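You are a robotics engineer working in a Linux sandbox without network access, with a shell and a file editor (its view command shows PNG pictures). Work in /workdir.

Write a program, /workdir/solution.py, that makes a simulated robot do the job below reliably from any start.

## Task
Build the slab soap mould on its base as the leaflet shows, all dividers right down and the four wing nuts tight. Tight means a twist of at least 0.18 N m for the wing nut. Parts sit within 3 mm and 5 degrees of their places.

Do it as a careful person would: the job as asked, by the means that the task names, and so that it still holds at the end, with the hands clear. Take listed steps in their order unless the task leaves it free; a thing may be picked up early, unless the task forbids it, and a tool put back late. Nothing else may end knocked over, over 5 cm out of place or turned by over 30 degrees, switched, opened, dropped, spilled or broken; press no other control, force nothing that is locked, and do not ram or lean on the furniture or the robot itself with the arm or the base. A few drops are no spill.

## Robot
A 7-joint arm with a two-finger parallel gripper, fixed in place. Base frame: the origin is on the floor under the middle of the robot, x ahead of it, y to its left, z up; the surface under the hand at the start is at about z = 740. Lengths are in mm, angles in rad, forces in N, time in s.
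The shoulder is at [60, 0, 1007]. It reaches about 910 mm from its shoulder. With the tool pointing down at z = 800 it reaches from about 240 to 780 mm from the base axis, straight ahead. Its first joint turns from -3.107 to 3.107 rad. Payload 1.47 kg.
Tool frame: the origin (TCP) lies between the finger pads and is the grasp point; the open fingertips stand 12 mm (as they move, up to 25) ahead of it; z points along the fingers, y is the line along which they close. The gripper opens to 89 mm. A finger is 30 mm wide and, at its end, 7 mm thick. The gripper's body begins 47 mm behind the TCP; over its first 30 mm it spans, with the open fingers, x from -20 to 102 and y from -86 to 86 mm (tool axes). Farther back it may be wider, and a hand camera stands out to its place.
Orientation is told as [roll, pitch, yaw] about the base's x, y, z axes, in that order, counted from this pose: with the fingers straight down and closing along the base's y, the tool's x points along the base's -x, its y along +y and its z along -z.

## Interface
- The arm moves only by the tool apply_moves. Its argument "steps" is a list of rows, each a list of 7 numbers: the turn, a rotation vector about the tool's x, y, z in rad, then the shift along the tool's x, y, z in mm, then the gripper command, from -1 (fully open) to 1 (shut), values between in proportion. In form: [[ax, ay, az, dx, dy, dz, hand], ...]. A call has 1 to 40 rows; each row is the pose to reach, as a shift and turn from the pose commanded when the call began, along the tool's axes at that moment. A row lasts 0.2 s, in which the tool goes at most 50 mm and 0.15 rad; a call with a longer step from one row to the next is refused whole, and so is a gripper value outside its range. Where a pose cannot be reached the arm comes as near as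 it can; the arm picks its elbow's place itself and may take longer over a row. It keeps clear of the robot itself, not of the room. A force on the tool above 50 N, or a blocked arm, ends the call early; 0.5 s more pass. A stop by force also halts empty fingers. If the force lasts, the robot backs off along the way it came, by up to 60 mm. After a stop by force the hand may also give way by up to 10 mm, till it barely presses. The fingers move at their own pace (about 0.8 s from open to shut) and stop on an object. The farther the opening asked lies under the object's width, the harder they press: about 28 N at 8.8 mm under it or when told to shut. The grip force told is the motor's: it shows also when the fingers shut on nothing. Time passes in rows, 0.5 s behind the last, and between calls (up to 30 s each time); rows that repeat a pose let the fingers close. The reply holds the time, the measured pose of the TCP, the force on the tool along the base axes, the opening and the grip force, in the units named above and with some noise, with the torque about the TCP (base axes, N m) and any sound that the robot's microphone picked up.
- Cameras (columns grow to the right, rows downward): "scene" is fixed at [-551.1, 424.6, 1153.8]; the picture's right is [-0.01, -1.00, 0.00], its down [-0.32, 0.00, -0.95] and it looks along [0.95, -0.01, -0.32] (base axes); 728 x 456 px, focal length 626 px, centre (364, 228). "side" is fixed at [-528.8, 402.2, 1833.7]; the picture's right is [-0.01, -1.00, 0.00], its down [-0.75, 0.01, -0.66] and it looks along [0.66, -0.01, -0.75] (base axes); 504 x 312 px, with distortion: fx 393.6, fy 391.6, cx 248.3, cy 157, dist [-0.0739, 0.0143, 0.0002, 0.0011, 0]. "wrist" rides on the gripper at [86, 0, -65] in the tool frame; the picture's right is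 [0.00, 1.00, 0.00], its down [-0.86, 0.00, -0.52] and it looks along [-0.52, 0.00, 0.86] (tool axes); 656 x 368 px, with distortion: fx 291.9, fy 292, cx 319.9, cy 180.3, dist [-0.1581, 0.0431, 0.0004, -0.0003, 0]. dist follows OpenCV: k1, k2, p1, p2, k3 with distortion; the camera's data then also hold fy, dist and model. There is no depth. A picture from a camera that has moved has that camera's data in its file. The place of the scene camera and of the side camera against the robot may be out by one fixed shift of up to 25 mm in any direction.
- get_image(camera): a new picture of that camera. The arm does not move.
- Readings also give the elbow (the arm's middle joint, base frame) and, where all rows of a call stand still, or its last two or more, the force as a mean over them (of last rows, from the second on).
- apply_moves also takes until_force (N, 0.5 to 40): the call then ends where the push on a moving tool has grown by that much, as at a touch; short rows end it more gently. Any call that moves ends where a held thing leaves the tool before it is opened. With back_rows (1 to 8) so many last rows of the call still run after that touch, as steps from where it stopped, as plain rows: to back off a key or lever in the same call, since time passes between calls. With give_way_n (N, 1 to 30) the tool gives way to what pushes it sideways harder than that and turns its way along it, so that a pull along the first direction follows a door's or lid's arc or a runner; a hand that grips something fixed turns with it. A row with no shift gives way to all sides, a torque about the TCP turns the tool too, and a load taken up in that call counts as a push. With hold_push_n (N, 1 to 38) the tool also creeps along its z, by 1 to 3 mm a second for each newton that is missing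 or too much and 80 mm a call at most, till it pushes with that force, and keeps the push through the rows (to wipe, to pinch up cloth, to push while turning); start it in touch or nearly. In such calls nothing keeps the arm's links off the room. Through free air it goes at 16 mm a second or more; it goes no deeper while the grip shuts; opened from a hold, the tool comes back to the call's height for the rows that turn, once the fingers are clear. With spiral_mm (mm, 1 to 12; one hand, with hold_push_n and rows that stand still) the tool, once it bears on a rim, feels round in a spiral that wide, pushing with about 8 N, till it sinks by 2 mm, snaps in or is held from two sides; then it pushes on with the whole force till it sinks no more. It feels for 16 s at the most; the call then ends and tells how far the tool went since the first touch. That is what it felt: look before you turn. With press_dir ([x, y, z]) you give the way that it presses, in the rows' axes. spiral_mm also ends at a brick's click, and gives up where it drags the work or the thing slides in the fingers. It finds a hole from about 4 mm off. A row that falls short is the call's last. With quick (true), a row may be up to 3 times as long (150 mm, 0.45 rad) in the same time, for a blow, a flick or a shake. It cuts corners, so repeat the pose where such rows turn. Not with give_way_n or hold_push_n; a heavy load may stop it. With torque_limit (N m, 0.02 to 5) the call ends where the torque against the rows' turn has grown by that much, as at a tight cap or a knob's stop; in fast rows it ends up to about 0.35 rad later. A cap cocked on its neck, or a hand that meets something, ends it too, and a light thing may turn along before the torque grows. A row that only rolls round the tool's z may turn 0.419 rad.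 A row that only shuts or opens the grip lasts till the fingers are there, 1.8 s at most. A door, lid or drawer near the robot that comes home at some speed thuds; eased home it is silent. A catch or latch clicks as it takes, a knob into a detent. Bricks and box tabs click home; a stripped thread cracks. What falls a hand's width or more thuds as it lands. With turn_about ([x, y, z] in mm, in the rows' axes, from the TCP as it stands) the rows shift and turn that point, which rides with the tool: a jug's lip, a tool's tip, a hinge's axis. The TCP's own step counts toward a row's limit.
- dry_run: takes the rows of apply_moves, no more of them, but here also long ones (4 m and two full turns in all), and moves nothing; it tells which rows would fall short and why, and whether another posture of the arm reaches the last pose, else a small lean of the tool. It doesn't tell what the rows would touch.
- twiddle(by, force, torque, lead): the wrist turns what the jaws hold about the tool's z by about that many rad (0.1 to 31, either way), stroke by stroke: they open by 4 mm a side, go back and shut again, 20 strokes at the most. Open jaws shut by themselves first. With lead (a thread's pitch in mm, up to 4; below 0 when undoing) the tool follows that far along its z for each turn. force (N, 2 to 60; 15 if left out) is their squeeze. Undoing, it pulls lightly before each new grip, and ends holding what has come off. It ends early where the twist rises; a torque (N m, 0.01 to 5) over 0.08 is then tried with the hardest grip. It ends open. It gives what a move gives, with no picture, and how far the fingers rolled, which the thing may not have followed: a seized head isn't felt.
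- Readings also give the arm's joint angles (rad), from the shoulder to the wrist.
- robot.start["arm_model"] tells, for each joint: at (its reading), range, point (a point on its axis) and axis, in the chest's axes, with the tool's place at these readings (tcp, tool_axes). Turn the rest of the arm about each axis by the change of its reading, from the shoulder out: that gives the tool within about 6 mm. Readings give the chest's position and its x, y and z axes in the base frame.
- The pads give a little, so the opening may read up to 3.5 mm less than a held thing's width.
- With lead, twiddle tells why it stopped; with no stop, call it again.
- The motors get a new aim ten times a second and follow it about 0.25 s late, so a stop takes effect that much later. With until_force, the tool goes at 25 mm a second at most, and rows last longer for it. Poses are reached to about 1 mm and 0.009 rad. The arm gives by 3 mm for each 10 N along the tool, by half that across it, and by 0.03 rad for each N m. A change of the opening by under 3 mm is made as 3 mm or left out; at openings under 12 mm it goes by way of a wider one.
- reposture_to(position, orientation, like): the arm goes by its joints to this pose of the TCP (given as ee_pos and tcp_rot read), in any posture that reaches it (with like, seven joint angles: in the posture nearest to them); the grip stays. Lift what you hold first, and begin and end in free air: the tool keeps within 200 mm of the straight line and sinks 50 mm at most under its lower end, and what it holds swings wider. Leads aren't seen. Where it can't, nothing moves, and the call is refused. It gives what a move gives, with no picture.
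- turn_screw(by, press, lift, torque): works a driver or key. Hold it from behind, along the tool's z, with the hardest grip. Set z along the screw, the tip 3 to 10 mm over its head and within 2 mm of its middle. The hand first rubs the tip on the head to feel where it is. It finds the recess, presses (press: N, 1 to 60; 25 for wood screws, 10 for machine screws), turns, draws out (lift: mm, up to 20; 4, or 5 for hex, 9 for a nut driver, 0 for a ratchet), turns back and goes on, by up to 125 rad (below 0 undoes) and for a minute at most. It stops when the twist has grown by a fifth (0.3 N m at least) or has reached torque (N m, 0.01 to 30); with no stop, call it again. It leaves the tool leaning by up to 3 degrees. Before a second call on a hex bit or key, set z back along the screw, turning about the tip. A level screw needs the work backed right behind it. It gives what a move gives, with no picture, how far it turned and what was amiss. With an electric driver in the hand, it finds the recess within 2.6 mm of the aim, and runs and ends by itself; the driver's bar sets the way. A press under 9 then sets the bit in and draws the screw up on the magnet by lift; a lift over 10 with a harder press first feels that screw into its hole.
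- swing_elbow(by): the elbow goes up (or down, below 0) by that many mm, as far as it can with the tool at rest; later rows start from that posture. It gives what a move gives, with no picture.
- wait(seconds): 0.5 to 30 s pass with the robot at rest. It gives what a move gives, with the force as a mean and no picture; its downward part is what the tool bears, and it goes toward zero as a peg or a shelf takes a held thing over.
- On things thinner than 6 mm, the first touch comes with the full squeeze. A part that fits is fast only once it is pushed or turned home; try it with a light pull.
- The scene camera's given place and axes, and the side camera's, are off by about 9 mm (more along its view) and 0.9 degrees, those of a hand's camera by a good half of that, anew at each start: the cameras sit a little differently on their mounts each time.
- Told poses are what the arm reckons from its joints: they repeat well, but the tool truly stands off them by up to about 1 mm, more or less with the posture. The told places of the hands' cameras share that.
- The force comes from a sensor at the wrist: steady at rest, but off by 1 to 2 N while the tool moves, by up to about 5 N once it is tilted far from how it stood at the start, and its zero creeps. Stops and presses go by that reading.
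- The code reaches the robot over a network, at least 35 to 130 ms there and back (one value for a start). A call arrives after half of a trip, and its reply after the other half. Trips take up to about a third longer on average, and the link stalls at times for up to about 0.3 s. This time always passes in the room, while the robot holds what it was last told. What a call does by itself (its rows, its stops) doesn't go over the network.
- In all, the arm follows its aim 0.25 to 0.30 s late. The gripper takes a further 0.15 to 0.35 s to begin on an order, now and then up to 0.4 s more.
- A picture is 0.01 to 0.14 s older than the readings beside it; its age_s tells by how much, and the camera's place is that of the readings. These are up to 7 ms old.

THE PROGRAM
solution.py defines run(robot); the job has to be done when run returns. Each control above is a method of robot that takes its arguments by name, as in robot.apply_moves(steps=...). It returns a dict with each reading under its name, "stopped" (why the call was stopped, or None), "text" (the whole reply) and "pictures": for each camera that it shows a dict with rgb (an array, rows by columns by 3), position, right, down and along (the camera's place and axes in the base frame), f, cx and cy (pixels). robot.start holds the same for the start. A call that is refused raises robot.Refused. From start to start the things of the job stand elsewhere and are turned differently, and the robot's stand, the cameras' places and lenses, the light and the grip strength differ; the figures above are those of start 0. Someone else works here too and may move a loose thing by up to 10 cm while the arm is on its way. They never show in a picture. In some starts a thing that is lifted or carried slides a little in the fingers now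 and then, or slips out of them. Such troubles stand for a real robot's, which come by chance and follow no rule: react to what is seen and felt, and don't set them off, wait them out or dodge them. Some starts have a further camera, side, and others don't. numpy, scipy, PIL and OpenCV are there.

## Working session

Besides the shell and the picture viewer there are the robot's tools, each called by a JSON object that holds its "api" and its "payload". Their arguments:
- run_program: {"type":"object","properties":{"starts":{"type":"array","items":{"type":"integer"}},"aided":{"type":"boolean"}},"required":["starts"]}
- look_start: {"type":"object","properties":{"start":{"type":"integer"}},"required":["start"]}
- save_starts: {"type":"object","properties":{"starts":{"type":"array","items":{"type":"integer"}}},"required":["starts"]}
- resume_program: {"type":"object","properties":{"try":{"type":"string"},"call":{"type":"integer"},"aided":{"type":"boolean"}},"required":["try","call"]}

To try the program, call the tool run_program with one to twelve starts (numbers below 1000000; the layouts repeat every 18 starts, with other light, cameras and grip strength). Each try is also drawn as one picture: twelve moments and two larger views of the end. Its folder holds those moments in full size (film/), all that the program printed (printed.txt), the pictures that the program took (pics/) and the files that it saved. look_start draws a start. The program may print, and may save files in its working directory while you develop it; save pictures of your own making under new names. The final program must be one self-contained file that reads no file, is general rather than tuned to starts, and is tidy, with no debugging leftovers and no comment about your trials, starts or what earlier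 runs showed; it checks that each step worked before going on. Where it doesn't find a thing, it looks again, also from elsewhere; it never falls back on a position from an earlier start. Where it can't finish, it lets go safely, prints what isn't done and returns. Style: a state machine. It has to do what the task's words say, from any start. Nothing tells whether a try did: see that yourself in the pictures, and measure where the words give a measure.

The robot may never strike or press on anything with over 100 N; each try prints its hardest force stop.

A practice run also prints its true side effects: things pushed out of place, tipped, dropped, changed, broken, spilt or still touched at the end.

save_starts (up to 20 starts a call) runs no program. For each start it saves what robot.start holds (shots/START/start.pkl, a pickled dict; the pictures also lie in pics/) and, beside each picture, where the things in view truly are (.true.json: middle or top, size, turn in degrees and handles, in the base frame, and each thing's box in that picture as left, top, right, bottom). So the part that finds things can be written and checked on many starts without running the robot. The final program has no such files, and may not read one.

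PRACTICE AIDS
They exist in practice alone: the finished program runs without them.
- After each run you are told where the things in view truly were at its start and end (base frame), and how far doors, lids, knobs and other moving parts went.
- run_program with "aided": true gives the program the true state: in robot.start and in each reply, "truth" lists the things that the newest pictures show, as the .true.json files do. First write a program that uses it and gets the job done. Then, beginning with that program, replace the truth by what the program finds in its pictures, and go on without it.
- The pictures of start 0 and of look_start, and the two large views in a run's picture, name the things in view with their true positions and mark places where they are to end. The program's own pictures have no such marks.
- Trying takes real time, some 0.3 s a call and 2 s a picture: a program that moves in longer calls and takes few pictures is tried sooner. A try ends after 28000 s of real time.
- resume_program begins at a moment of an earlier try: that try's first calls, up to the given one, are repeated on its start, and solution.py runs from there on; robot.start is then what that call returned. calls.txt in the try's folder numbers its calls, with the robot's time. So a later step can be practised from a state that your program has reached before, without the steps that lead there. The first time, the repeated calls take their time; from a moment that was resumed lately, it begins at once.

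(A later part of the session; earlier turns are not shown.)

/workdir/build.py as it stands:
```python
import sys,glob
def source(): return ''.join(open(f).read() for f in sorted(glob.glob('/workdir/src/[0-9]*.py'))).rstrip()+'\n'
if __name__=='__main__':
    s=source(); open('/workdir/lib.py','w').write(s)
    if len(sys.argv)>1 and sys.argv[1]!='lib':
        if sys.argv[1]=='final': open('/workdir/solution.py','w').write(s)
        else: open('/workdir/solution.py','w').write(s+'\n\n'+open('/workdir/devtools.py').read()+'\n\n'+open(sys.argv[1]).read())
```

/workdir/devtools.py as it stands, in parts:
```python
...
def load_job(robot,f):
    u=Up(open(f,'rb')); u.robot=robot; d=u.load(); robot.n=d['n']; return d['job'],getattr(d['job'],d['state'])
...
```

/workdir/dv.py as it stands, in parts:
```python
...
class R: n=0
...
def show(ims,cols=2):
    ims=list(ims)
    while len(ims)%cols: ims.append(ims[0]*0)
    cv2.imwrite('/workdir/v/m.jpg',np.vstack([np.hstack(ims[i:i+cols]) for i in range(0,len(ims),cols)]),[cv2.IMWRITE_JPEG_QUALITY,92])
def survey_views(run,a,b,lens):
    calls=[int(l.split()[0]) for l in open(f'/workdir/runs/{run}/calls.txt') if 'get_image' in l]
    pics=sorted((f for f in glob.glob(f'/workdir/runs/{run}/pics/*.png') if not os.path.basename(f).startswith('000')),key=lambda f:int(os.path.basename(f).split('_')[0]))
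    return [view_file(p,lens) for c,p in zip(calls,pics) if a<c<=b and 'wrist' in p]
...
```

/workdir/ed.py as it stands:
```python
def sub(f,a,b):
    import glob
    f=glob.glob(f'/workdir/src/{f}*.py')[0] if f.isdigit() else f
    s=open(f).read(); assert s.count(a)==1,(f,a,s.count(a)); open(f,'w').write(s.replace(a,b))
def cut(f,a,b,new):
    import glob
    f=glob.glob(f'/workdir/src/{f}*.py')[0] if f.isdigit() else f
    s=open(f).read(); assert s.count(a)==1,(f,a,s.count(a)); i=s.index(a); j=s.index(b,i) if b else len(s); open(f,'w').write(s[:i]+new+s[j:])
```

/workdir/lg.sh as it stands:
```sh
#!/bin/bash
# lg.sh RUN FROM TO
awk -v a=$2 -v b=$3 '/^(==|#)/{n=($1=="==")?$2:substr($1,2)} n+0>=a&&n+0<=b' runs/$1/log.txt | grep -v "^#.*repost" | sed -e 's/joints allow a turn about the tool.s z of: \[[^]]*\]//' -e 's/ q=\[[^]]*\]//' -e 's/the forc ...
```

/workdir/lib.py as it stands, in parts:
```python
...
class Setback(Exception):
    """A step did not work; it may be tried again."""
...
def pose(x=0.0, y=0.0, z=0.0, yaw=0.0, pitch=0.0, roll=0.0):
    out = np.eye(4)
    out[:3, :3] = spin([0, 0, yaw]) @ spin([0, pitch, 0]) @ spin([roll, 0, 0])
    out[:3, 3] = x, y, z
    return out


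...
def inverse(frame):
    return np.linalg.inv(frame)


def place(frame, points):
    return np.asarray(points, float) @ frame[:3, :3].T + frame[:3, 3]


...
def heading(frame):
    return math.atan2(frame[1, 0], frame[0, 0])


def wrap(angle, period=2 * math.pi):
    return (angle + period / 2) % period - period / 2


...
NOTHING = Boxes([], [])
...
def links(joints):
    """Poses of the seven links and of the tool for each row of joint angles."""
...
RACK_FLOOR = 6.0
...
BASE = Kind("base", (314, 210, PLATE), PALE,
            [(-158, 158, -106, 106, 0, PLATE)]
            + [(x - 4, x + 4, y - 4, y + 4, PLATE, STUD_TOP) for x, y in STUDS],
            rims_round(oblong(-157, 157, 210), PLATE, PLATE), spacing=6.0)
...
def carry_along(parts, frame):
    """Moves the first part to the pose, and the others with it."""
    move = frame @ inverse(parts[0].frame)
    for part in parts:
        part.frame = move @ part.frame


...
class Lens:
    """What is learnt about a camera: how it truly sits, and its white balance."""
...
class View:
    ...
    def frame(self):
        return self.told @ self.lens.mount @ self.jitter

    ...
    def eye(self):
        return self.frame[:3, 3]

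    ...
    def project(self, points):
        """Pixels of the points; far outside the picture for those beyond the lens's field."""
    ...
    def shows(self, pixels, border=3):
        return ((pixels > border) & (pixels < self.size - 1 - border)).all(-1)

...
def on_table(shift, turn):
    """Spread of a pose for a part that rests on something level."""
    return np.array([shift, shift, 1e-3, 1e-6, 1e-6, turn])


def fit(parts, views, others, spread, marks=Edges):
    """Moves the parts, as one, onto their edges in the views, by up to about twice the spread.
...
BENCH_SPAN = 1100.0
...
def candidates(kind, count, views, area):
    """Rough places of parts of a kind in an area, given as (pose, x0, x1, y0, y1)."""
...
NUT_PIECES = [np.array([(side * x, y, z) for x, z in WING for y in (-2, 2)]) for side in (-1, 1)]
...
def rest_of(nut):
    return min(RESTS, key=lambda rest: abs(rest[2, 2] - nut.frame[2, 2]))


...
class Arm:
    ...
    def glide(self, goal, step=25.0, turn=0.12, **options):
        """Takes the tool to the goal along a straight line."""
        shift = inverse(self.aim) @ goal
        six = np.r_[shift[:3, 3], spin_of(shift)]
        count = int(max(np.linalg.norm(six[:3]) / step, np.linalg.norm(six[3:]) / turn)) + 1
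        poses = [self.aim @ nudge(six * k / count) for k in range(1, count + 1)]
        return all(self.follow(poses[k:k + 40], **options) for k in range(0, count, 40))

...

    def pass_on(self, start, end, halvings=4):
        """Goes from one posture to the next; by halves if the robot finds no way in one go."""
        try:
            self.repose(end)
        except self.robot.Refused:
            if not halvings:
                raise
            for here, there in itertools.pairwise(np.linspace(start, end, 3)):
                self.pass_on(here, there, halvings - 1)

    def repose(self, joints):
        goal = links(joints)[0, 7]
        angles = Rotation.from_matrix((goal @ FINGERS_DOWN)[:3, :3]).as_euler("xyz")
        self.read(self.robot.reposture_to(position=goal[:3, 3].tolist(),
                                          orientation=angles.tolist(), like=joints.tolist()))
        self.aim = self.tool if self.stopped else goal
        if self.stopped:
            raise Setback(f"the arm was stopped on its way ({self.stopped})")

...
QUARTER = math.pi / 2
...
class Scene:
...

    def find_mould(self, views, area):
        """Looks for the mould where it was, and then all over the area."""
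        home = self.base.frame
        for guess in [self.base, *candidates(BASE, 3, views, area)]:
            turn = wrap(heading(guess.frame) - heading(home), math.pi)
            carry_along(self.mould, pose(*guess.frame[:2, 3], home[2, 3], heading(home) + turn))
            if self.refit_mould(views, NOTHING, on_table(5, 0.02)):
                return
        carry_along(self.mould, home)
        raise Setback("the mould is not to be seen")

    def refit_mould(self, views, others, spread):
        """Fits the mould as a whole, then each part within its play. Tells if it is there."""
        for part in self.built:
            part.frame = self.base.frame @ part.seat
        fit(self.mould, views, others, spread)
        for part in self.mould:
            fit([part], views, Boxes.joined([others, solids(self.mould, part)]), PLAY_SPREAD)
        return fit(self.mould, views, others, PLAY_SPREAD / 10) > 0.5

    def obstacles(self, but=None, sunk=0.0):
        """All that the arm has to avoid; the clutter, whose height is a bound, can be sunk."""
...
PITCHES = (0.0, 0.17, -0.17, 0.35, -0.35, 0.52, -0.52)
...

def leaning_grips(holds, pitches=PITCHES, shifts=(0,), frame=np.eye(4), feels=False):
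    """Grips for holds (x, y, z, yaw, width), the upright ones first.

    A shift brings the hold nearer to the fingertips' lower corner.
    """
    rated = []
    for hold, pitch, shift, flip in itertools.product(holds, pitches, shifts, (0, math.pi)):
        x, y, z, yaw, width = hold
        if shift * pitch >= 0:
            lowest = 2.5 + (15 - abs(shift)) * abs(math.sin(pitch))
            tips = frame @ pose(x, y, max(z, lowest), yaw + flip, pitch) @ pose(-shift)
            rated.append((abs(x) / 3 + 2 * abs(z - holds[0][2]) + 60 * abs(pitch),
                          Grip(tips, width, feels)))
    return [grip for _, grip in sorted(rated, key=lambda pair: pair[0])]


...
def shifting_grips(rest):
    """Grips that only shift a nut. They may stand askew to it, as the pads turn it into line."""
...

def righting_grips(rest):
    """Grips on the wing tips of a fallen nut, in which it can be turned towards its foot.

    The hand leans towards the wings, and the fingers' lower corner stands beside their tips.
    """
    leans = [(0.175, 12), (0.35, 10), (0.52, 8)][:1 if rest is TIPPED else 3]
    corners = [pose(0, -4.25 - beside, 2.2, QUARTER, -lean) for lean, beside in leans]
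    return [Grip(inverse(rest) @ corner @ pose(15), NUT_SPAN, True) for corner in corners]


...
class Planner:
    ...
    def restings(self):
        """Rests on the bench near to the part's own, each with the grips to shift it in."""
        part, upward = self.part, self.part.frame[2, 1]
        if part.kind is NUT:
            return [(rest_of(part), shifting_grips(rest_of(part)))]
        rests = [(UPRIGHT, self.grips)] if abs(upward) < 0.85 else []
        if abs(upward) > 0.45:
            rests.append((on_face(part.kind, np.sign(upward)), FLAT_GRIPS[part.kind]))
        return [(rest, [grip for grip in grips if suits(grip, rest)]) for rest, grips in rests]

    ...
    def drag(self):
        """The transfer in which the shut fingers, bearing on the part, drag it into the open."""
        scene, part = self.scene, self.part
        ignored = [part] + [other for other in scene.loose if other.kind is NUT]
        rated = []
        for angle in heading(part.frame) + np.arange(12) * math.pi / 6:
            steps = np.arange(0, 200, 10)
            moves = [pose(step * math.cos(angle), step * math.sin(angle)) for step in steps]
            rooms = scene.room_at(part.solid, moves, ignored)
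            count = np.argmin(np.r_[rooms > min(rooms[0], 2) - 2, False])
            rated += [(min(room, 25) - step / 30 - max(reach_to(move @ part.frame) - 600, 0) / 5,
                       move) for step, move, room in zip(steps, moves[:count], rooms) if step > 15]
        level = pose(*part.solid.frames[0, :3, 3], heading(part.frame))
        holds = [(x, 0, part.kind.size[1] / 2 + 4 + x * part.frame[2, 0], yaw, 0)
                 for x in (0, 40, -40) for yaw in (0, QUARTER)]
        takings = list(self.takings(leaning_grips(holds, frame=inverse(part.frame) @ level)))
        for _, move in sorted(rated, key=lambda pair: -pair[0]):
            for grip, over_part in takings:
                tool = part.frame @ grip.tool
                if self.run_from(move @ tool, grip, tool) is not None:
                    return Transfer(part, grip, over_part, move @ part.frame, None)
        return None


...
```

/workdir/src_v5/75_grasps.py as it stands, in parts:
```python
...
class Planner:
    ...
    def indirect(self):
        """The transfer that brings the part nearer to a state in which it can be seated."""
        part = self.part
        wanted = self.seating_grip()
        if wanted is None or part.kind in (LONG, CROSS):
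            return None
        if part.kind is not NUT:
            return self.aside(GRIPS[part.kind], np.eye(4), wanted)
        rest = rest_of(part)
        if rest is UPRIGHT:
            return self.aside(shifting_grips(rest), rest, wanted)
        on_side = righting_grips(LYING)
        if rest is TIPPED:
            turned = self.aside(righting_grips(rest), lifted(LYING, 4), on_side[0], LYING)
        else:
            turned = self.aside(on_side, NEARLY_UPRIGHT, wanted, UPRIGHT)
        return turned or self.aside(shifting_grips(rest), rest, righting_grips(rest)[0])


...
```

```bash
cd /workdir && cat > e_.py <<'E'
from ed import *
cut('60','''    def pass_on(self, start, end, halvings=4):''','''    def repose(self, joints):''','''    def pass_on(self, start, end, halvings=3):
        """Goes from one posture to the next; by halves if the robot finds no way in one go."""
        try:
            self.repose(end)
        except self.robot.Refused:
            if halvings:
                for here, there in itertools.pairwise(np.linspace(start, end, 3)):
                    self.pass_on(here, there, halvings - 1)
            elif not self.glide(links(end)[0, 7], step=10, turn=0.03):
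                raise

''')
cut('70','''    def find_mould(self, views, area):''','''    def refit_mould(''','''    def find_mould(self, views, area):
        """Looks for the mould where it was, then round about and all over the area."""
        home = self.base.frame
        near = (home @ pose(x, y) for x, y in itertools.product((0, -40, 40), repeat=2))
        far = (guess.frame for guess in candidates(BASE, 3, views, area))
        best, best_share = home, 0.5
        for guess in itertools.chain(near, far):
            turn = wrap(heading(guess) - heading(home), math.pi)
            carry_along(self.mould, pose(*guess[:2, 3], home[2, 3], heading(home) + turn))
            fit(self.mould, views, NOTHING, on_table(12, 0.04))
            share = fit(self.mould, views, NOTHING, on_table(2, 0.01))
            if share > best_share:
                best, best_share = self.base.frame, share
            if share > 0.7:
                break
        carry_along(self.mould, best)
        if not self.refit_mould(views, NOTHING, on_table(2, 0.01)):
            carry_along(self.mould, home)
            raise Setback("the mould is not to be seen")

''')
E
python3 e_.py; python3 build.py lib; cat dv.py
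```

```text
import sys,json,glob,os,re
exec(open('/workdir/lib.py').read()); exec(open('/workdir/devtools.py').read())
class R: n=0
def pic_of(run,call):
    """first wrist picture taken after the call"""
    calls=[int(l.split()[0]) for l in open(f'/workdir/runs/{run}/calls.txt') if 'get_image' in l]
    pics=sorted(f for f in glob.glob(f'/workdir/runs/{run}/pics/*.png') if not os.path.basename(f).startswith('000')); pics.sort(key=lambda f:int(os.path.basename(f).split('_')[0]))
    assert len(calls)==len(pics),(len(calls),len(pics))
    return next(p for c,p in zip(calls,pics) if c>call and 'wrist' in p)
def view_file(f,lens,opening=WIDEST):
    j=json.load(open(f[:-4]+'.json')); j['rgb']=cv2.imread(f)[...,::-1].copy(); v=View(j,lens); return View(j,lens,v.told@inverse(CAMERA_IN_TOOL),opening)
def at(run,call,state='*'):
    job,_=load_job(R(),sorted(glob.glob(f'/workdir/runs/{run}/job{call:04d}_{state}.pkl'))[0])
    v=view_file(pic_of(run,call),job.arm.lens,max(job.arm.width,0))
    t=job.arm.tool; rel_=inverse(t)@v.told
    if job.held: job.held.frame=job.arm.tool@inverse(job.transfer.hold)
    v.tool=t; v.hand=finger_boxes(max(job.arm.width,0)).at(t).grown(2.5)
    return job,v
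def overlay(v,parts,k=2,box=None,gain=1):
    im=cv2.resize(np.ascontiguousarray(v.rgb[...,::-1]),None,fx=k,fy=k,interpolation=cv2.INTER_CUBIC); im=np.uint8(np.clip(im*float(gain),0,255))
    for p in parts:
        P=place(p.frame,p.kind.points); ok=~Boxes.joined([solids(parts,p),v.hand]).hide(v.eye,P)
        for x,y in v.project(P)[ok]: cv2.circle(im,(int(((x+.5)*k-.5)*16),int(((y+.5)*k-.5)*16)),14,(0,0,255),-1,cv2.LINE_AA,4)
    if box: im=im[box[1]*k:box[3]*k,box[0]*k:box[2]*k]
    return im
def show(ims,cols=2):
    ims=list(ims)
    while len(ims)%cols: ims.append(ims[0]*0)
    cv2.imwrite('/workdir/v/m.jpg',np.vstack([np.hstack(ims[i:i+cols]) for i in range(0,len(ims),cols)]),[cv2.IMWRITE_JPEG_QUALITY,92])
def survey_views(run,a,b,lens):
    calls=[int(l.split()[0]) for l in open(f'/workdir/runs/{run}/calls.txt') if 'get_image' in l]
    pics=sorted((f for f in glob.glob(f'/workdir/runs/{run}/pics/*.png') if not os.path.basename(f).startswith('000')),key=lambda f:int(os.path.basename(f).split('_')[0]))
    return [view_file(p,lens) for c,p in zip(calls,pics) if a<c<=b and 'wrist' in p]
def wire_overlay(v,parts,k=2,others=NOTHING):
    im=cv2.resize(np.ascontiguousarray(v.rgb[...,::-1]),None,fx=k,fy=k,interpolation=cv2.INTER_CUBIC)
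    for p,c in zip(parts,[(0,0,255),(255,0,255),(0,255,255),(255,255,0),(0,140,255)]*9):
        w=WIRES[p.kind]; P=place(p.frame,w.points); ok=w.facing(p.frame,v.eye)&~Boxes.joined([others,solids(parts,p),v.hand]).hide(v.eye,P)
        for x,y in v.project(P)[ok]: cv2.circle(im,(int(((x+.5)*k-.5)*16),int(((y+.5)*k-.5)*16)),18,c,-1,cv2.LINE_AA,4)
    return im
def centre(p): return place(p.frame,[0,0,p.kind.size[2]/2])
def desc(p,T=()):
    c=centre(p); ts=[t for t in T if t['name']==p.kind.name]; tilt=np.degrees(np.arccos(min(p.frame[2,2],1)))
    out=f'{p.kind.name} {c.round()} yaw {np.degrees(heading(p.frame)):.0f} tilt {tilt:.0f}'
    if ts:
        t=min(ts,key=lambda t:np.linalg.norm(t['centre']-c)); e=np.linalg.norm(t['centre']-c); dt=min(abs(t['tilt']-tilt),abs(180-t['tilt']-tilt))
        out+=f' | err {e:.1f} dt {dt:.0f}'+(' OK' if e<4 and dt<5 else '')
    return out
```

```bash
cd /workdir && cat > q62.py <<'E'
from dv import *
run='049_start56'
job,_=load_job(R(),f'runs/{run}/job0592_carry.pkl'); sc=job.scene
V=survey_views(run,604,655,job.arm.lens); print(len(V))
LOUD[0]=True
home=sc.base.frame
area=(sc.bench,-BENCH_SPAN,0,-40,560)
for d in [(0,0,0),(20,0,0),(44,20,0.03),(-35,-25,-0.08),(10,20,0)]:
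    carry_along(sc.mould,home@pose(d[0],d[1],0,d[2])); t=time.time()
    try: sc.find_mould(V,area)
    except Setback as e: print(e)
    print(d,sc.base.frame[:2,3],np.degrees(heading(sc.base.frame)),round(time.time()-t))
E
python3 q62.py 2>&1 | cut -c1-90 | awk '/fit/{printf "%s ",$4; next} {print}'
```

```text
15
[-20.55 [-0.00 [0.05 [0.00 (0, 0, 0) [379.96 374.35] -44.313372236987064 28
[5.86 [0.00 [5.18 [0.00 [6.46 [0.00 [1.79 [0.00 [-2.29 [0.00 (20, 0, 0) [379.96 374.35] -44.31344943121087 69
[-18.48 [0.00 [-18.48 [-0.00 [-16.26 [0.00 [-22.53 [-0.00 [-2.29 [0.00 (44, 20, 0.03) [379.96 374.35] -44.3132486840204 65
[17.89 [-0.00 [17.89 [0.00 [14.06 [-0.00 [-2.29 [0.00 (-35, -25, -0.08) [379.96 374.35] -44.31313505917089 49
[15.86 [0.00 [-28.21 [0.00 [-2.29 [0.00 (10, 20, 0) [379.96 374.35] -44.31347714622393 35
```

```bash
cd /workdir && ./lg.sh 049_start64 1015 1112 170 | cut -c1-200 | grep -v "^#10[4-9]"; cat > q63.py <<'E'
from dv import *
run='049_start64'
V=survey_views(run,1036,1112,Lens())
P=np.array([432,-17,748.]); ims=[]
for v in V:
    x,y=v.project(P)
    if v.shows(np.array([x,y]),5):
        im=cv2.copyMakeBorder(v.rgb[...,::-1],80,80,80,80,0)[int(y):int(y)+160,int(x):int(x)+160]; ims.append(cv2.resize(im,None,fx=2,fy=2,interpolation=cv2.INTER_CUBIC))
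show(ims[-12:],4)
E
python3 q63.py
```

```text
   nut U [ 466.39 -160.67] -82 0.81
== 1021 choose wing nut t=1778 real=1392
== 1021 approach wing nut t=1778 real=1392
#1022 n=2  t=1780 p=[426.0, -146.4, 820.0] r=[-0.002, 0.541, 2.758] F=[0.2, -0.5, -0.4] M=[0.01, -0.04, 0.05] w=15.3 0.1 
   nut U [ 466.39 -160.67] -82 0.64
== 1027 grasp wing nut t=1786 real=1394
#1028 n=2  t=1787 p=[466.3, -160.6, 813.3] r=[-0.003, -0.003, -1.438] F=[1.2, 0.6, 0.7] M=[-0.11, 0.15, 0.01] w=15.3 0.1 
#1029 n=8 {uf: 5} t=1790 p=[466.7, -160.6, 775.4] r=[-0.002, -0.003, -1.438] F=[0.8, 0.3, 0.4] M=[-0.07, 0.1, 0.01] w=15.3 0.0 
#1030 n=2  t=1791 p=[466.7, -160.6, 775.4] r=[-0.002, -0.003, -1.438] F=[0.6, 0.3, 0.4] M=[-0.07, 0.06, 0.02] w=3.7 25.1 
#1031 n=3  t=1792 p=[466.1, -160.4, 805.7] r=[-0.002, -0.003, -1.438] F=[1.1, 0.3, 0.3] M=[-0.08, 0.13, 0.0] w=3.7 25.8 
== 1031 carry wing nut t=1792 real=1396
Setback in carry: the arm was stopped on its way (the held thing left the tool; the commanded pose is now the measured one)
== 1032 recover wing nut t=1794 real=1397
TRUTH [('mould base', [569.0, 157.0, 791.0], -86.0, 0), ('side board', [480.0, 151.0, 787.0], -86.0, 0), ('end board', [579.0, 43.0, 787.0], 4.0, 0), ('clamp bar', [580.0
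#1035 n=2  t=1797 p=[511.6, -45.1, 832.8] r=[-0.002, -0.009, -1.325] F=[1.3, 0.9, 0.6] M=[-0.15, 0.16, 0.02] w=10.9 0.1 
#1036 n=11 {uf: 15} t=1802 p=[511.6, -45.1, 940.4] r=[0.0, -0.009, -1.325] F=[1.1, 0.4, 0.2] M=[-0.09, 0.13, 0.0] w=10.9 0.2 
== 1036 survey wing nut t=1802 real=1399
#1038 n=2  t=1808 p=[430.0, -145.7, 969.4] r=[-0.002, 0.539, 2.766] F=[0.2, -0.4, -0.7] M=[0.0, -0.05, 0.05] w=88.7 0.0 
   FOUND [] {'side': 0, 'end ': 0, 'long': 0, 'cros': 0, 'clam': 0, 'wing': 0}
== 1086 choose wing nut t=1870 real=1443
== 1086 choose  t=1870 real=1446
   PLAN wing nut [530. -34. 747.] yaw 115 tilt 122 | err [-2.6  0.3  0.1] tilt 90 || w=0 tips=[-40.   5.   2.] dir=[ 0.   -0.85  0.52] tilt 0->0 aside [-257.   67.   12.]
== 1086 sight wing nut t=1870 real=1457
== 1086 sight_nut wing nut t=1870 real=1457
   nut T [530.22 -34.38] 115 0.78
== 1093 choose wing nut t=1920 real=1476
   PLAN wing nut [530. -34. 747.] yaw 115 tilt 122 | err [-1.8  0.2 -0.1] tilt 90 || w=0 tips=[-40.   5.   2.] dir=[ 0.   -0.85  0.52] tilt 0->0 aside [-257.   67.   12.]
== 1093 approach wing nut t=1920 real=1487
   nut T [530.22 -34.38] 115 0.42
== 1099 drag wing nut t=1941 real=1492
#1100 n=5 {uf: 5} t=1943 p=[543.0, -72.2, 804.1] r=[0.002, 0.0, 2.009] F=[0.7, 0.3, 0.6] M=[-0.07, 0.08, 0.0] w=0.0 22.9 
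#1101 n=27 {uf: 4} t=1949 p=[543.6, -72.7, 769.6] r=[0.002, 0.002, 2.009] F=[0.9, 0.2, 0.7] M=[-0.04, 0.12, 0.0] w=0.0 22.1  stopped in row 27: TOUCH
#1102 n=4 {'hold_push_n': 7, 'press_dir': [-4.400898346066425e-17, 6.628209233417589e-17, 1.0]} t=1950 p=[544.4, -72.6, 769.6] r=[-0.002, 0.0, 2.009] F=[0.3, 0.2, 7.3] M=
#1103 n=40 {'hold_push_n': 7, 'press_dir': [1.2246443498545714e-16, 0.0019999986666669333, 0.9999980000006666]} t=1959 p=[388.8, -59.1, 770.1] r=[-0.005, 0.004, 2.009] F=
#1104 n=3 {'hold_push_n': 7, 'press_dir': [1.2246443498545714e-16, 0.0019999986666669333, 0.9999980000006666]} t=1960 p=[374.3, -58.2, 769.8] r=[-0.002, 0.0, 2.009] F=[3.
#1105 n=5  t=1962 p=[372.2, -58.2, 831.6] r=[0.004, -0.003, 2.009] F=[1.2, 0.4, 0.2] M=[-0.08, 0.15, 0.0] w=0.0 22.3 
== 1105 sight wing nut t=1962 real=1502
== 1105 sight_nut wing nut t=1962 real=1502
#1109 n=2  t=1968 p=[335.0, 10.4, 811.5] r=[0.0, 0.543, 2.271] F=[-0.2, -0.5, -0.5] M=[0.01, -0.04, 0.06] w=50.3 0.0 
   nut L [341.21 -45.72] 55 0.21
Setback in sight_nut: the wing nut is not where it was
== 1111 recover wing nut t=1969 real=1505
TRUTH [('mould base', [569.0, 157.0, 791.0], -86.0, 0), ('side board', [480.0, 151.0, 787.0], -86.0, 0), ('end board', [579.0, 43.0, 787.0], 4.0, 0), ('clamp bar', [580.0
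```

View /workdir/v/m.jpg

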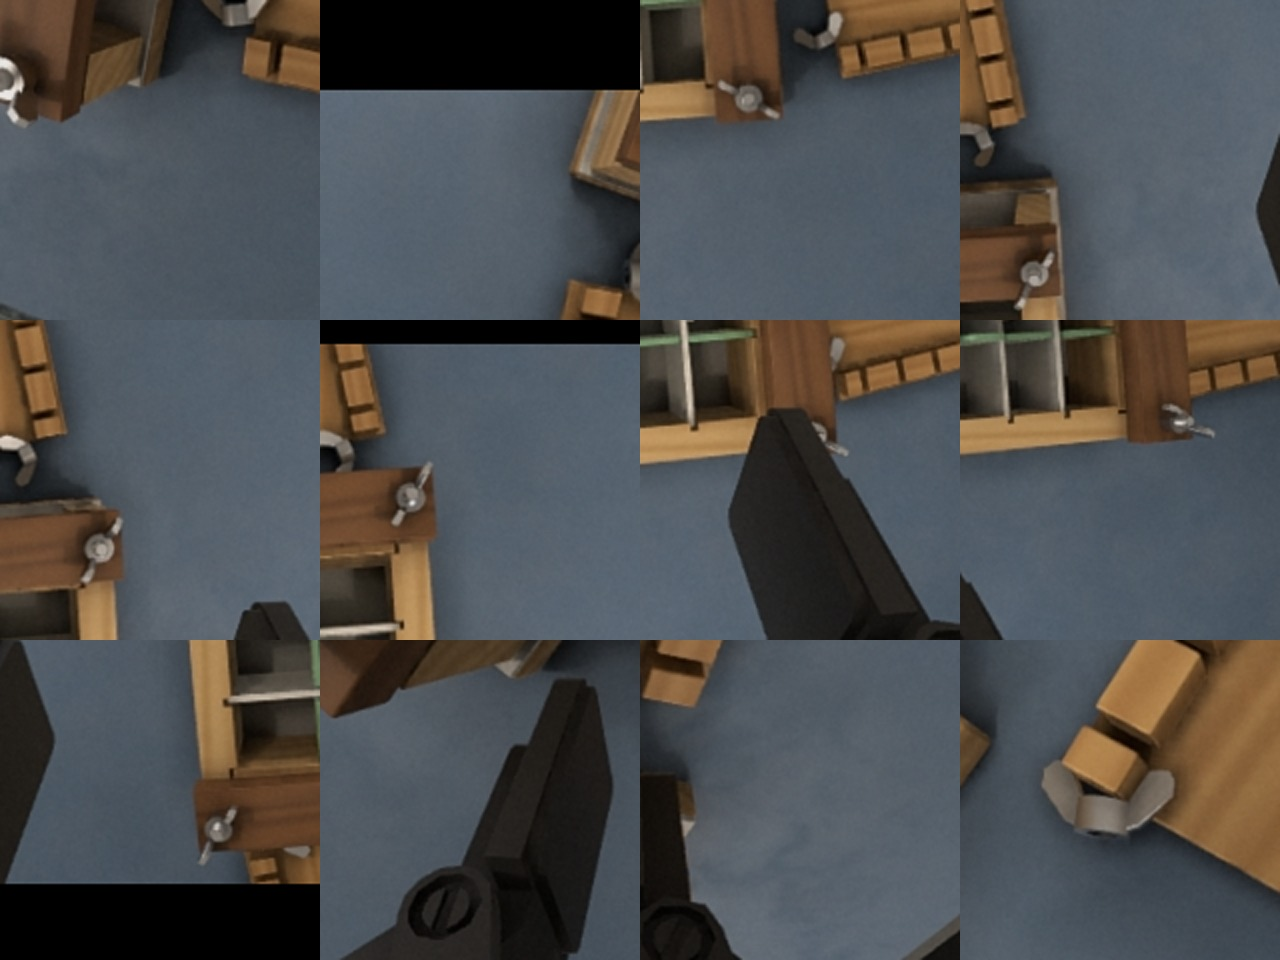

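```bash
cd /workdir && cat > e_.py <<'E'
from ed import *
sub('75','''def righting_grips(rest):''','''def fishing_grips(rest):
    """Grips from every side, and over the rack's floor, for a nut that lies in a tight spot."""
    holds = []
    for yaw in np.arange(12) * math.pi / 12:
        corners = place(pose(yaw=-yaw) @ rest, np.concatenate(NUT_PIECES))
        x, y, _ = place(pose(yaw=yaw), (corners.min(0) + corners.max(0)) / 2)
        holds += [(x, y, z, yaw, np.ptp(corners[:, 1])) for z in (3, RACK_FLOOR + 2)]
    return leaning_grips(holds, PITCHES, (0, -9, 9), inverse(rest), True, either_way=True)


def righting_grips(rest):''')
sub('75','''def leaning_grips(holds, pitches=PITCHES, shifts=(0,), frame=np.eye(4), feels=False):''','''def leaning_grips(holds, pitches=PITCHES, shifts=(0,), frame=np.eye(4), feels=False,
                  either_way=False):''')
sub('75','''    A shift brings the hold nearer to the fingertips' lower corner.
''','''    A shift brings the hold nearer to the fingertips' lower corner, or to either corner.
''')
sub('75','''        if shift * pitch >= 0:
            lowest = 2.5 + (15 - abs(shift)) * abs(math.sin(pitch))
''','''        if either_way or shift * pitch >= 0:
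            lowest = 2.5 + 15 * abs(math.sin(pitch)) - shift * math.sin(pitch)
''')
sub('75','''            return [(rest_of(part), shifting_grips(rest_of(part)))]''','''            rest = rest_of(part)
            return [(rest, shifting_grips(rest) + fishing_grips(rest))]''')
sub('75','''for x in (0, 40, -40) for yaw in (0, QUARTER)]''','''for x in (0, 40, -40) for yaw in (0, QUARTER) if abs(x) < part.kind.size[0] / 2]''')
E
grep -n "spurned" src/*.py
```

```text
src/30_parts.py:116:        self.spurned, self.is_held = [], False
src/70_scene.py:70:                part.spurned = earlier.spurned
src/75_grasps.py:184:            if grip not in part.spurned:
src/80_job.py:257:            part.spurned.append(grip)
src/80_job.py:268:            part.spurned.append(grip)
```

```bash
cd /workdir && ls && cat e_.py && wc -l src/*.py
```

```text
__pycache__
build.py
dev.py
devtools.py
dv.py
e1.py
e2.py
e3.py
e4.py
e5.py
e_.py
ed.py
fall
fallen.py
fl.sh
lg.sh
lib.py
lib_old.py
m1.py
m2.py
m3.py
m4.py
m5.py
m6.py
meas.py
mont.py
o.sh
o1.txt
o2.txt
ov.py
p.out
pics
pl.py
plan.py
q1.py
q10.py
q11.py
q12.py
q13.py
q14.py
q15.py
q16.py
q17.py
q18.py
q19.py
q2.py
q20.py
q21.py
q22.py
q23.py
q24.py
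q25.py
q26.py
q3.py
q30.py
q31.py
q32.py
q33.py
q33b.py
q34.py
q35.py
q36.py
q37.py
q38.py
q39.py
q4.py
q40.py
q41.py
q42.py
q43.py
q44.py
q45.py
q46.py
q47.py
q48.py
q49.py
q5.py
q50.py
q51.py
q52.py
q53.py
q54.py
q55.py
q56.py
q57.py
q58.py
q59.py
q6.py
q60.py
q61.py
q62.py
q63.py
q7.py
q8.py
q9.py
reach.py
resume.txt
runs
sg.py
sheet.py
shots
showp.py
sm.py
solution.py
src
src_v1
src_v2
src_v3
src_v4
src_v5
src_v6
src_v7
src_v8
src_v9
start0
t1.py
t2.py
t3.py
t4.py
t5.py
t6.py
t7.py
t8.py
t9.py
tr.py
try_.py
tv.py
v
x1.npy
x_a.py
x_b.py
x_c.py
x_d.py
x_e.py
x_f.py
x_g.py
x_h.py
x_r.py
x_survey.py
from ed import *
sub('75','''def righting_grips(rest):''','''def fishing_grips(rest):
    """Grips from every side, and over the rack's floor, for a nut that lies in a tight spot."""
    holds = []
    for yaw in np.arange(12) * math.pi / 12:
        corners = place(pose(yaw=-yaw) @ rest, np.concatenate(NUT_PIECES))
        x, y, _ = place(pose(yaw=yaw), (corners.min(0) + corners.max(0)) / 2)
        holds += [(x, y, z, yaw, np.ptp(corners[:, 1])) for z in (3, RACK_FLOOR + 2)]
    return leaning_grips(holds, PITCHES, (0, -9, 9), inverse(rest), True, either_way=True)


def righting_grips(rest):''')
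sub('75','''def leaning_grips(holds, pitches=PITCHES, shifts=(0,), frame=np.eye(4), feels=False):''','''def leaning_grips(holds, pitches=PITCHES, shifts=(0,), frame=np.eye(4), feels=False,
                  either_way=False):''')
sub('75','''    A shift brings the hold nearer to the fingertips' lower corner.
''','''    A shift brings the hold nearer to the fingertips' lower corner, or to either corner.
''')
sub('75','''        if shift * pitch >= 0:
            lowest = 2.5 + (15 - abs(shift)) * abs(math.sin(pitch))
''','''        if either_way or shift * pitch >= 0:
            lowest = 2.5 + 15 * abs(math.sin(pitch)) - shift * math.sin(pitch)
''')
sub('75','''            return [(rest_of(part), shifting_grips(rest_of(part)))]''','''            rest = rest_of(part)
            return [(rest, shifting_grips(rest) + fishing_grips(rest))]''')
sub('75','''for x in (0, 40, -40) for yaw in (0, QUARTER)]''','''for x in (0, 40, -40) for yaw in (0, QUARTER) if abs(x) < part.kind.size[0] / 2]''')
    28 src/00_head.py
   125 src/10_geometry.py
   103 src/20_kinematics.py
   138 src/30_parts.py
   249 src/40_camera.py
   247 src/50_finding.py
   108 src/55_nuts.py
   205 src/57_fallen.py
   212 src/60_arm.py
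   164 src/70_scene.py
   392 src/75_grasps.py
   536 src/80_job.py
  2507 total
```

```bash
cd /workdir && cat src/00_head.py src/10_geometry.py src/30_parts.py
```

```text
"""Builds the slab soap mould: boards, dividers, clamp bars and wing nuts.

Lengths are in mm and angles in rad. A pose is a 4 x 4 matrix in the robot's base frame.
A part's own frame has its origin in the middle of its underside, x along its length,
z up and, for the boards, the grooves on +y.
"""
import heapq
import itertools
import math

import cv2
import numpy as np
from scipy import ndimage, optimize
from scipy.spatial.transform import Rotation

TABLE = 740.0
UP = np.array([0.0, 0.0, 1.0])


class Setback(Exception):
    """A step did not work; it may be tried again."""


def first_of(results):
    """The first of the results that is not None, or None."""
    return next((result for result in results if result is not None), None)


# ---------------------------------------------------------------- geometry

def spin(vector):
    """Rotation matrix of a rotation vector."""
    return cv2.Rodrigues(np.asarray(vector, float))[0]


def spin_of(matrix):
    """Rotation vector of a rotation matrix or of a pose."""
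    return Rotation.from_matrix(matrix[..., :3, :3]).as_rotvec()


def pose(x=0.0, y=0.0, z=0.0, yaw=0.0, pitch=0.0, roll=0.0):
    out = np.eye(4)
    out[:3, :3] = spin([0, 0, yaw]) @ spin([0, pitch, 0]) @ spin([roll, 0, 0])
    out[:3, 3] = x, y, z
    return out


def nudge(six):
    """Pose of a shift and a rotation vector."""
    out = np.eye(4)
    out[:3, :3] = spin(six[3:])
    out[:3, 3] = six[:3]
    return out


def inverse(frame):
    return np.linalg.inv(frame)


def place(frame, points):
    return np.asarray(points, float) @ frame[:3, :3].T + frame[:3, 3]


def lifted(frame, height):
    return pose(z=height) @ frame


def heading(frame):
    return math.atan2(frame[1, 0], frame[0, 0])


def wrap(angle, period=2 * math.pi):
    return (angle + period / 2) % period - period / 2


def apart(a, b):
    """Level distance between two poses."""
    return float(np.linalg.norm(a[:2, 3] - b[:2, 3]))


def unit(vectors):
    return vectors / np.maximum(np.linalg.norm(vectors, axis=-1, keepdims=True), 1e-9)


class Boxes:
    """A set of boxes: their poses, half sizes and a skin that is laid round each."""

    def __init__(self, frames, halves, skins=0.0):
        self.frames = np.asarray(frames, float).reshape(-1, 4, 4)
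        self.halves = np.asarray(halves, float).reshape(-1, 3)
        self.skins = np.zeros(len(self.halves)) + skins

    @classmethod
    def spanning(cls, *spans):
        """Boxes along the axes, each given as (x0, x1, y0, y1, z0, z1)."""
        spans = np.array(spans, float).reshape(-1, 3, 2)
        return cls([pose(*middle) for middle in spans.mean(2)], abs(np.diff(spans)) / 2)

    @classmethod
    def joined(cls, sets):
        sets = [cls([], []), *sets]
        return cls(*(np.concatenate([getattr(s, name) for s in sets])
                     for name in ("frames", "halves", "skins")))

    def at(self, frames):
        """The set as carried by one pose, or a copy of it for each of several poses."""
        frames = np.reshape(frames, (-1, 1, 4, 4))
        count = len(frames)
        return Boxes(frames @ self.frames, np.tile(self.halves, (count, 1)),
                     np.tile(self.skins, count))

    def grown(self, skin):
        return Boxes(self.frames, self.halves, self.skins + skin)

    def gaps(self, others, enough=80.0):
        """For each box, a lower bound of its distance from all the others."""
        out = np.full(len(self.halves), enough)
        local = np.einsum("mji,nmj->nmi", others.frames[:, :3, :3],
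                          self.frames[:, None, :3, 3] - others.frames[None, :, :3, 3])
        rough = np.linalg.norm(np.maximum(abs(local) - others.halves, 0), axis=2)
        rough -= (np.linalg.norm(self.halves, axis=1) + self.skins)[:, None] + others.skins
        i, j = np.nonzero(rough < enough)
        turn = np.einsum("kji,kjl->kil", self.frames[i, :3, :3], others.frames[j, :3, :3])
        mine = (abs(np.einsum("kil,kl->ki", turn, local[i, j])) - self.halves[i]
                - np.einsum("kil,kl->ki", abs(turn), others.halves[j]))
        theirs = (abs(local[i, j]) - others.halves[j]
                  - np.einsum("kil,ki->kl", abs(turn), self.halves[i]))
        gap = np.maximum(*(np.linalg.norm(np.maximum(g, 0), axis=1) + np.minimum(g.max(1), 0)
                           for g in (mine, theirs)))
        near = np.flatnonzero(gap < 3)
        turn, mine, theirs = turn[near], self.halves[i[near]], others.halves[j[near]]
        axes = unit(np.cross(np.eye(3)[:, None], turn.transpose(0, 2, 1)[:, None]) + 1e-6)
        axes = axes.reshape(-1, 9, 3)
        skew = (abs(axes @ turn @ local[i[near], j[near], :, None]) - abs(axes) @ mine[..., None]
                - abs(axes @ turn) @ theirs[..., None])
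        gap[near] = np.maximum(gap[near], skew.max((1, 2)))
        np.minimum.at(out, i, gap - self.skins[i] - others.skins[j])
        return out

    def hide(self, eye, points):
        """Which of the points a box hides from the eye."""
        turn = self.frames[:, :3, :3]
        start = np.einsum("mji,mj->mi", turn, eye - self.frames[:, :3, 3])
        way = np.einsum("mji,nj->nmi", turn, points - eye)
        way[abs(way) < 1e-9] = 1e-9
        reach = (self.halves + self.skins[:, None]) * np.sign(way)
        enter, leave = ((-reach - start) / way).max(2), ((reach - start) / way).min(2)
        return ((enter < leave) & (enter < 1) & (leave > 0)).any(1)


NOTHING = Boxes([], [])


# ---------------------------------------------------------------- the parts

class Material:
    """How a material looks.

    The tint weighs red, green and blue so that a top face outshines what lies round it.
    The hue is the logarithms of its red and of its blue over its green.
    """

    def __init__(self, tint, hue):
        self.tint, self.hue = np.float32(tint), np.float32(hue)


PALE = Material((0.34, 0.33, 0.33), (0.02, -0.02))
WOOD = Material((0.7, 0.0, -0.7), (0.42, -0.76))
DARK_WOOD = Material((1.2, -1.4, -0.3), (0.65, -0.65))
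GREEN = Material((-1.0, 2.0, -1.0), (-0.49, -0.45))

PLATE = 21.5
STUD_TOP = 103.0
STUDS = [(x, y) for y in (-90.0, 90.0) for x in (-134.0, 134.0)]
CROSS_GROOVES = (-66.0, -22.0, 22.0, 66.0)
LONG_GROOVES = (-27.0, 27.0)
END_GROOVE = 114.0
RACK_FLOOR = 6.0
# The share of the rack that holds one divider, in that divider's frame.
RACK_SLOT = Boxes.spanning((-62, 62, -15, 15, -RACK_FLOOR, 0),
                           (-57, -38, -15, 15, 0, 14), (38, 57, -15, 15, 0, 14))


class Kind:
    """A kind of part: its solid, and points along the rims of its top faces.

    A rim is (start, end, drop, sheer): the face lies to its left and the wall under it is drop
    deep. A sheer rim looks the same as its wall.
    """

    def __init__(self, name, size, material, spans, rims, spacing=4.0):
        self.name, self.size, self.material = name, np.array(size, float), material
        self.solid = Boxes.spanning(*spans)
        rows = []
        for start, end, drop, sheer in rims:
            way = np.subtract(end, start)
            length = np.linalg.norm(way)
            count = max(round(length / spacing), 2 if length > 3.5 else 1)
            margin = min(1.5, length * 0.4) if count > 1 else length / 2
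            rows += [(start + way * along / length, np.cross(UP, way) / length, drop, sheer)
                     for along in np.linspace(margin, length - margin, count)]
        self.points, self.inward, self.drops, self.sheer = map(np.array, zip(*rows))


def rims_round(outline, height, drop):
    corners = np.c_[np.array(outline, float), np.full(len(outline), height)]
    return [(start, end, drop, False) for start, end in zip(corners, np.roll(corners, -1, 0))]


def oblong(x0, x1, width):
    return [(x0, -width / 2), (x1, -width / 2), (x1, width / 2), (x0, width / 2)]


def hole(x, diameter):
    angles = -np.arange(12) * math.pi / 6
    return np.c_[np.cos(angles), np.sin(angles)] * diameter / 2 / math.cos(math.pi / 12) + (x, 0)


def board_kind(name, length, thick, grooves, depth, holes):
    outline = oblong(-length / 2, length / 2, thick)
    for x, width in sorted(grooves, reverse=True):
        outline[-1:-1] = [(x + width / 2, thick / 2), (x + width / 2, thick / 2 - depth),
                          (x - width / 2, thick / 2 - depth), (x - width / 2, thick / 2)]
    rims = [rim for line in [outline] + [hole(x, 9) for x in holes]
            for rim in rims_round(line, 50, 50)]
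    solid = [(-length / 2, length / 2, -thick / 2, thick / 2, 0, 50)]
    return Kind(name, (length, thick, 50), WOOD, solid, rims)


def divider_kind(name, length, tab, slots, material):
    cuts = sorted([-length / 2, length / 2, -tab / 2, tab / 2]
                  + [x + side for x in slots for side in (-3.5, 3.5)])
    tops = [(a, b, 46) for a, b in zip(cuts[::2], cuts[1::2])] + [(3 - tab / 2, tab / 2 - 3, 66)]
    rims = [rim for a, b, z in tops for rim in rims_round(oblong(a, b, 4), z, z)[::2]]
    for side in (-1, 1):
        ends = [(side * length / 2, 46, 46)] + [(x - side * 2.5, 45, 22) for x in slots]
        rims += [((x, -2 * side, z), (x, 2 * side, z), drop, True) for x, z, drop in ends]
    solid = [(-length / 2, length / 2, -2, 2, 0, 44.5), (-tab / 2, tab / 2, -2, 2, 44.5, 66)]
    return Kind(name, (length, 4, 66), material, solid, rims, spacing=3.0)


BASE = Kind("base", (314, 210, PLATE), PALE,
            [(-158, 158, -106, 106, 0, PLATE)]
            + [(x - 4, x + 4, y - 4, y + 4, PLATE, STUD_TOP) for x, y in STUDS],
            rims_round(oblong(-157, 157, 210), PLATE, PLATE), spacing=6.0)
SIDE = board_kind("side board", 308, 22,
                  [(x, 5) for x in CROSS_GROOVES] + [(-END_GROOVE, 13), (END_GROOVE, 13)],
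                  5, (-134, 134))
END = board_kind("end board", 166, 12, [(x, 5) for x in LONG_GROOVES], 4, ())
LONG = divider_kind("long divider", 222, 26, CROSS_GROOVES, GREEN)
CROSS = divider_kind("cross divider", 166, 30, (), PALE)
DIVIDERS = (LONG, CROSS)
BAR = Kind("clamp bar", (210, 40, 15), DARK_WOOD, [(-105, 105, -20, 20, 0, 15)],
           [rim for line in (oblong(-105, 105, 40), hole(-90, 10), hole(90, 10))
            for rim in rims_round(line, 15, 15)])
NUT = Kind("wing nut", (39, 4, 20), PALE,
           [(-8, 8, -8, 8, 0, 10), (-19.5, -7.5, -2, 2, 2, 20), (7.5, 19.5, -2, 2, 2, 20)],
           rims_round(hole(0, 15.6)[::-1], 10, 0) + rims_round(hole(0, 8.2), 10, 0))


class Part:
    """One part: where it is, the grips that failed on it, and its seat once it is built in.

    A part is astray if it has fallen, or stands where none of the usual grips reaches it.
    """

    def __init__(self, kind, frame, is_astray=False):
        self.kind, self.frame, self.is_astray, self.seat = kind, frame, is_astray, None
        self.spurned, self.is_held = [], False
        self.needs_sight = is_astray or kind is NUT

    @property
    def middle(self):
        return place(self.frame, UP * self.kind.size[2] / 2)

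    @property
    def solid(self):
        return self.kind.solid.at(self.frame)


def solids(parts, but=None):
    return Boxes.joined(part.solid for part in parts if part is not but)


def carry_along(parts, frame):
    """Moves the first part to the pose, and the others with it."""
    move = frame @ inverse(parts[0].frame)
    for part in parts:
        part.frame = move @ part.frame
```

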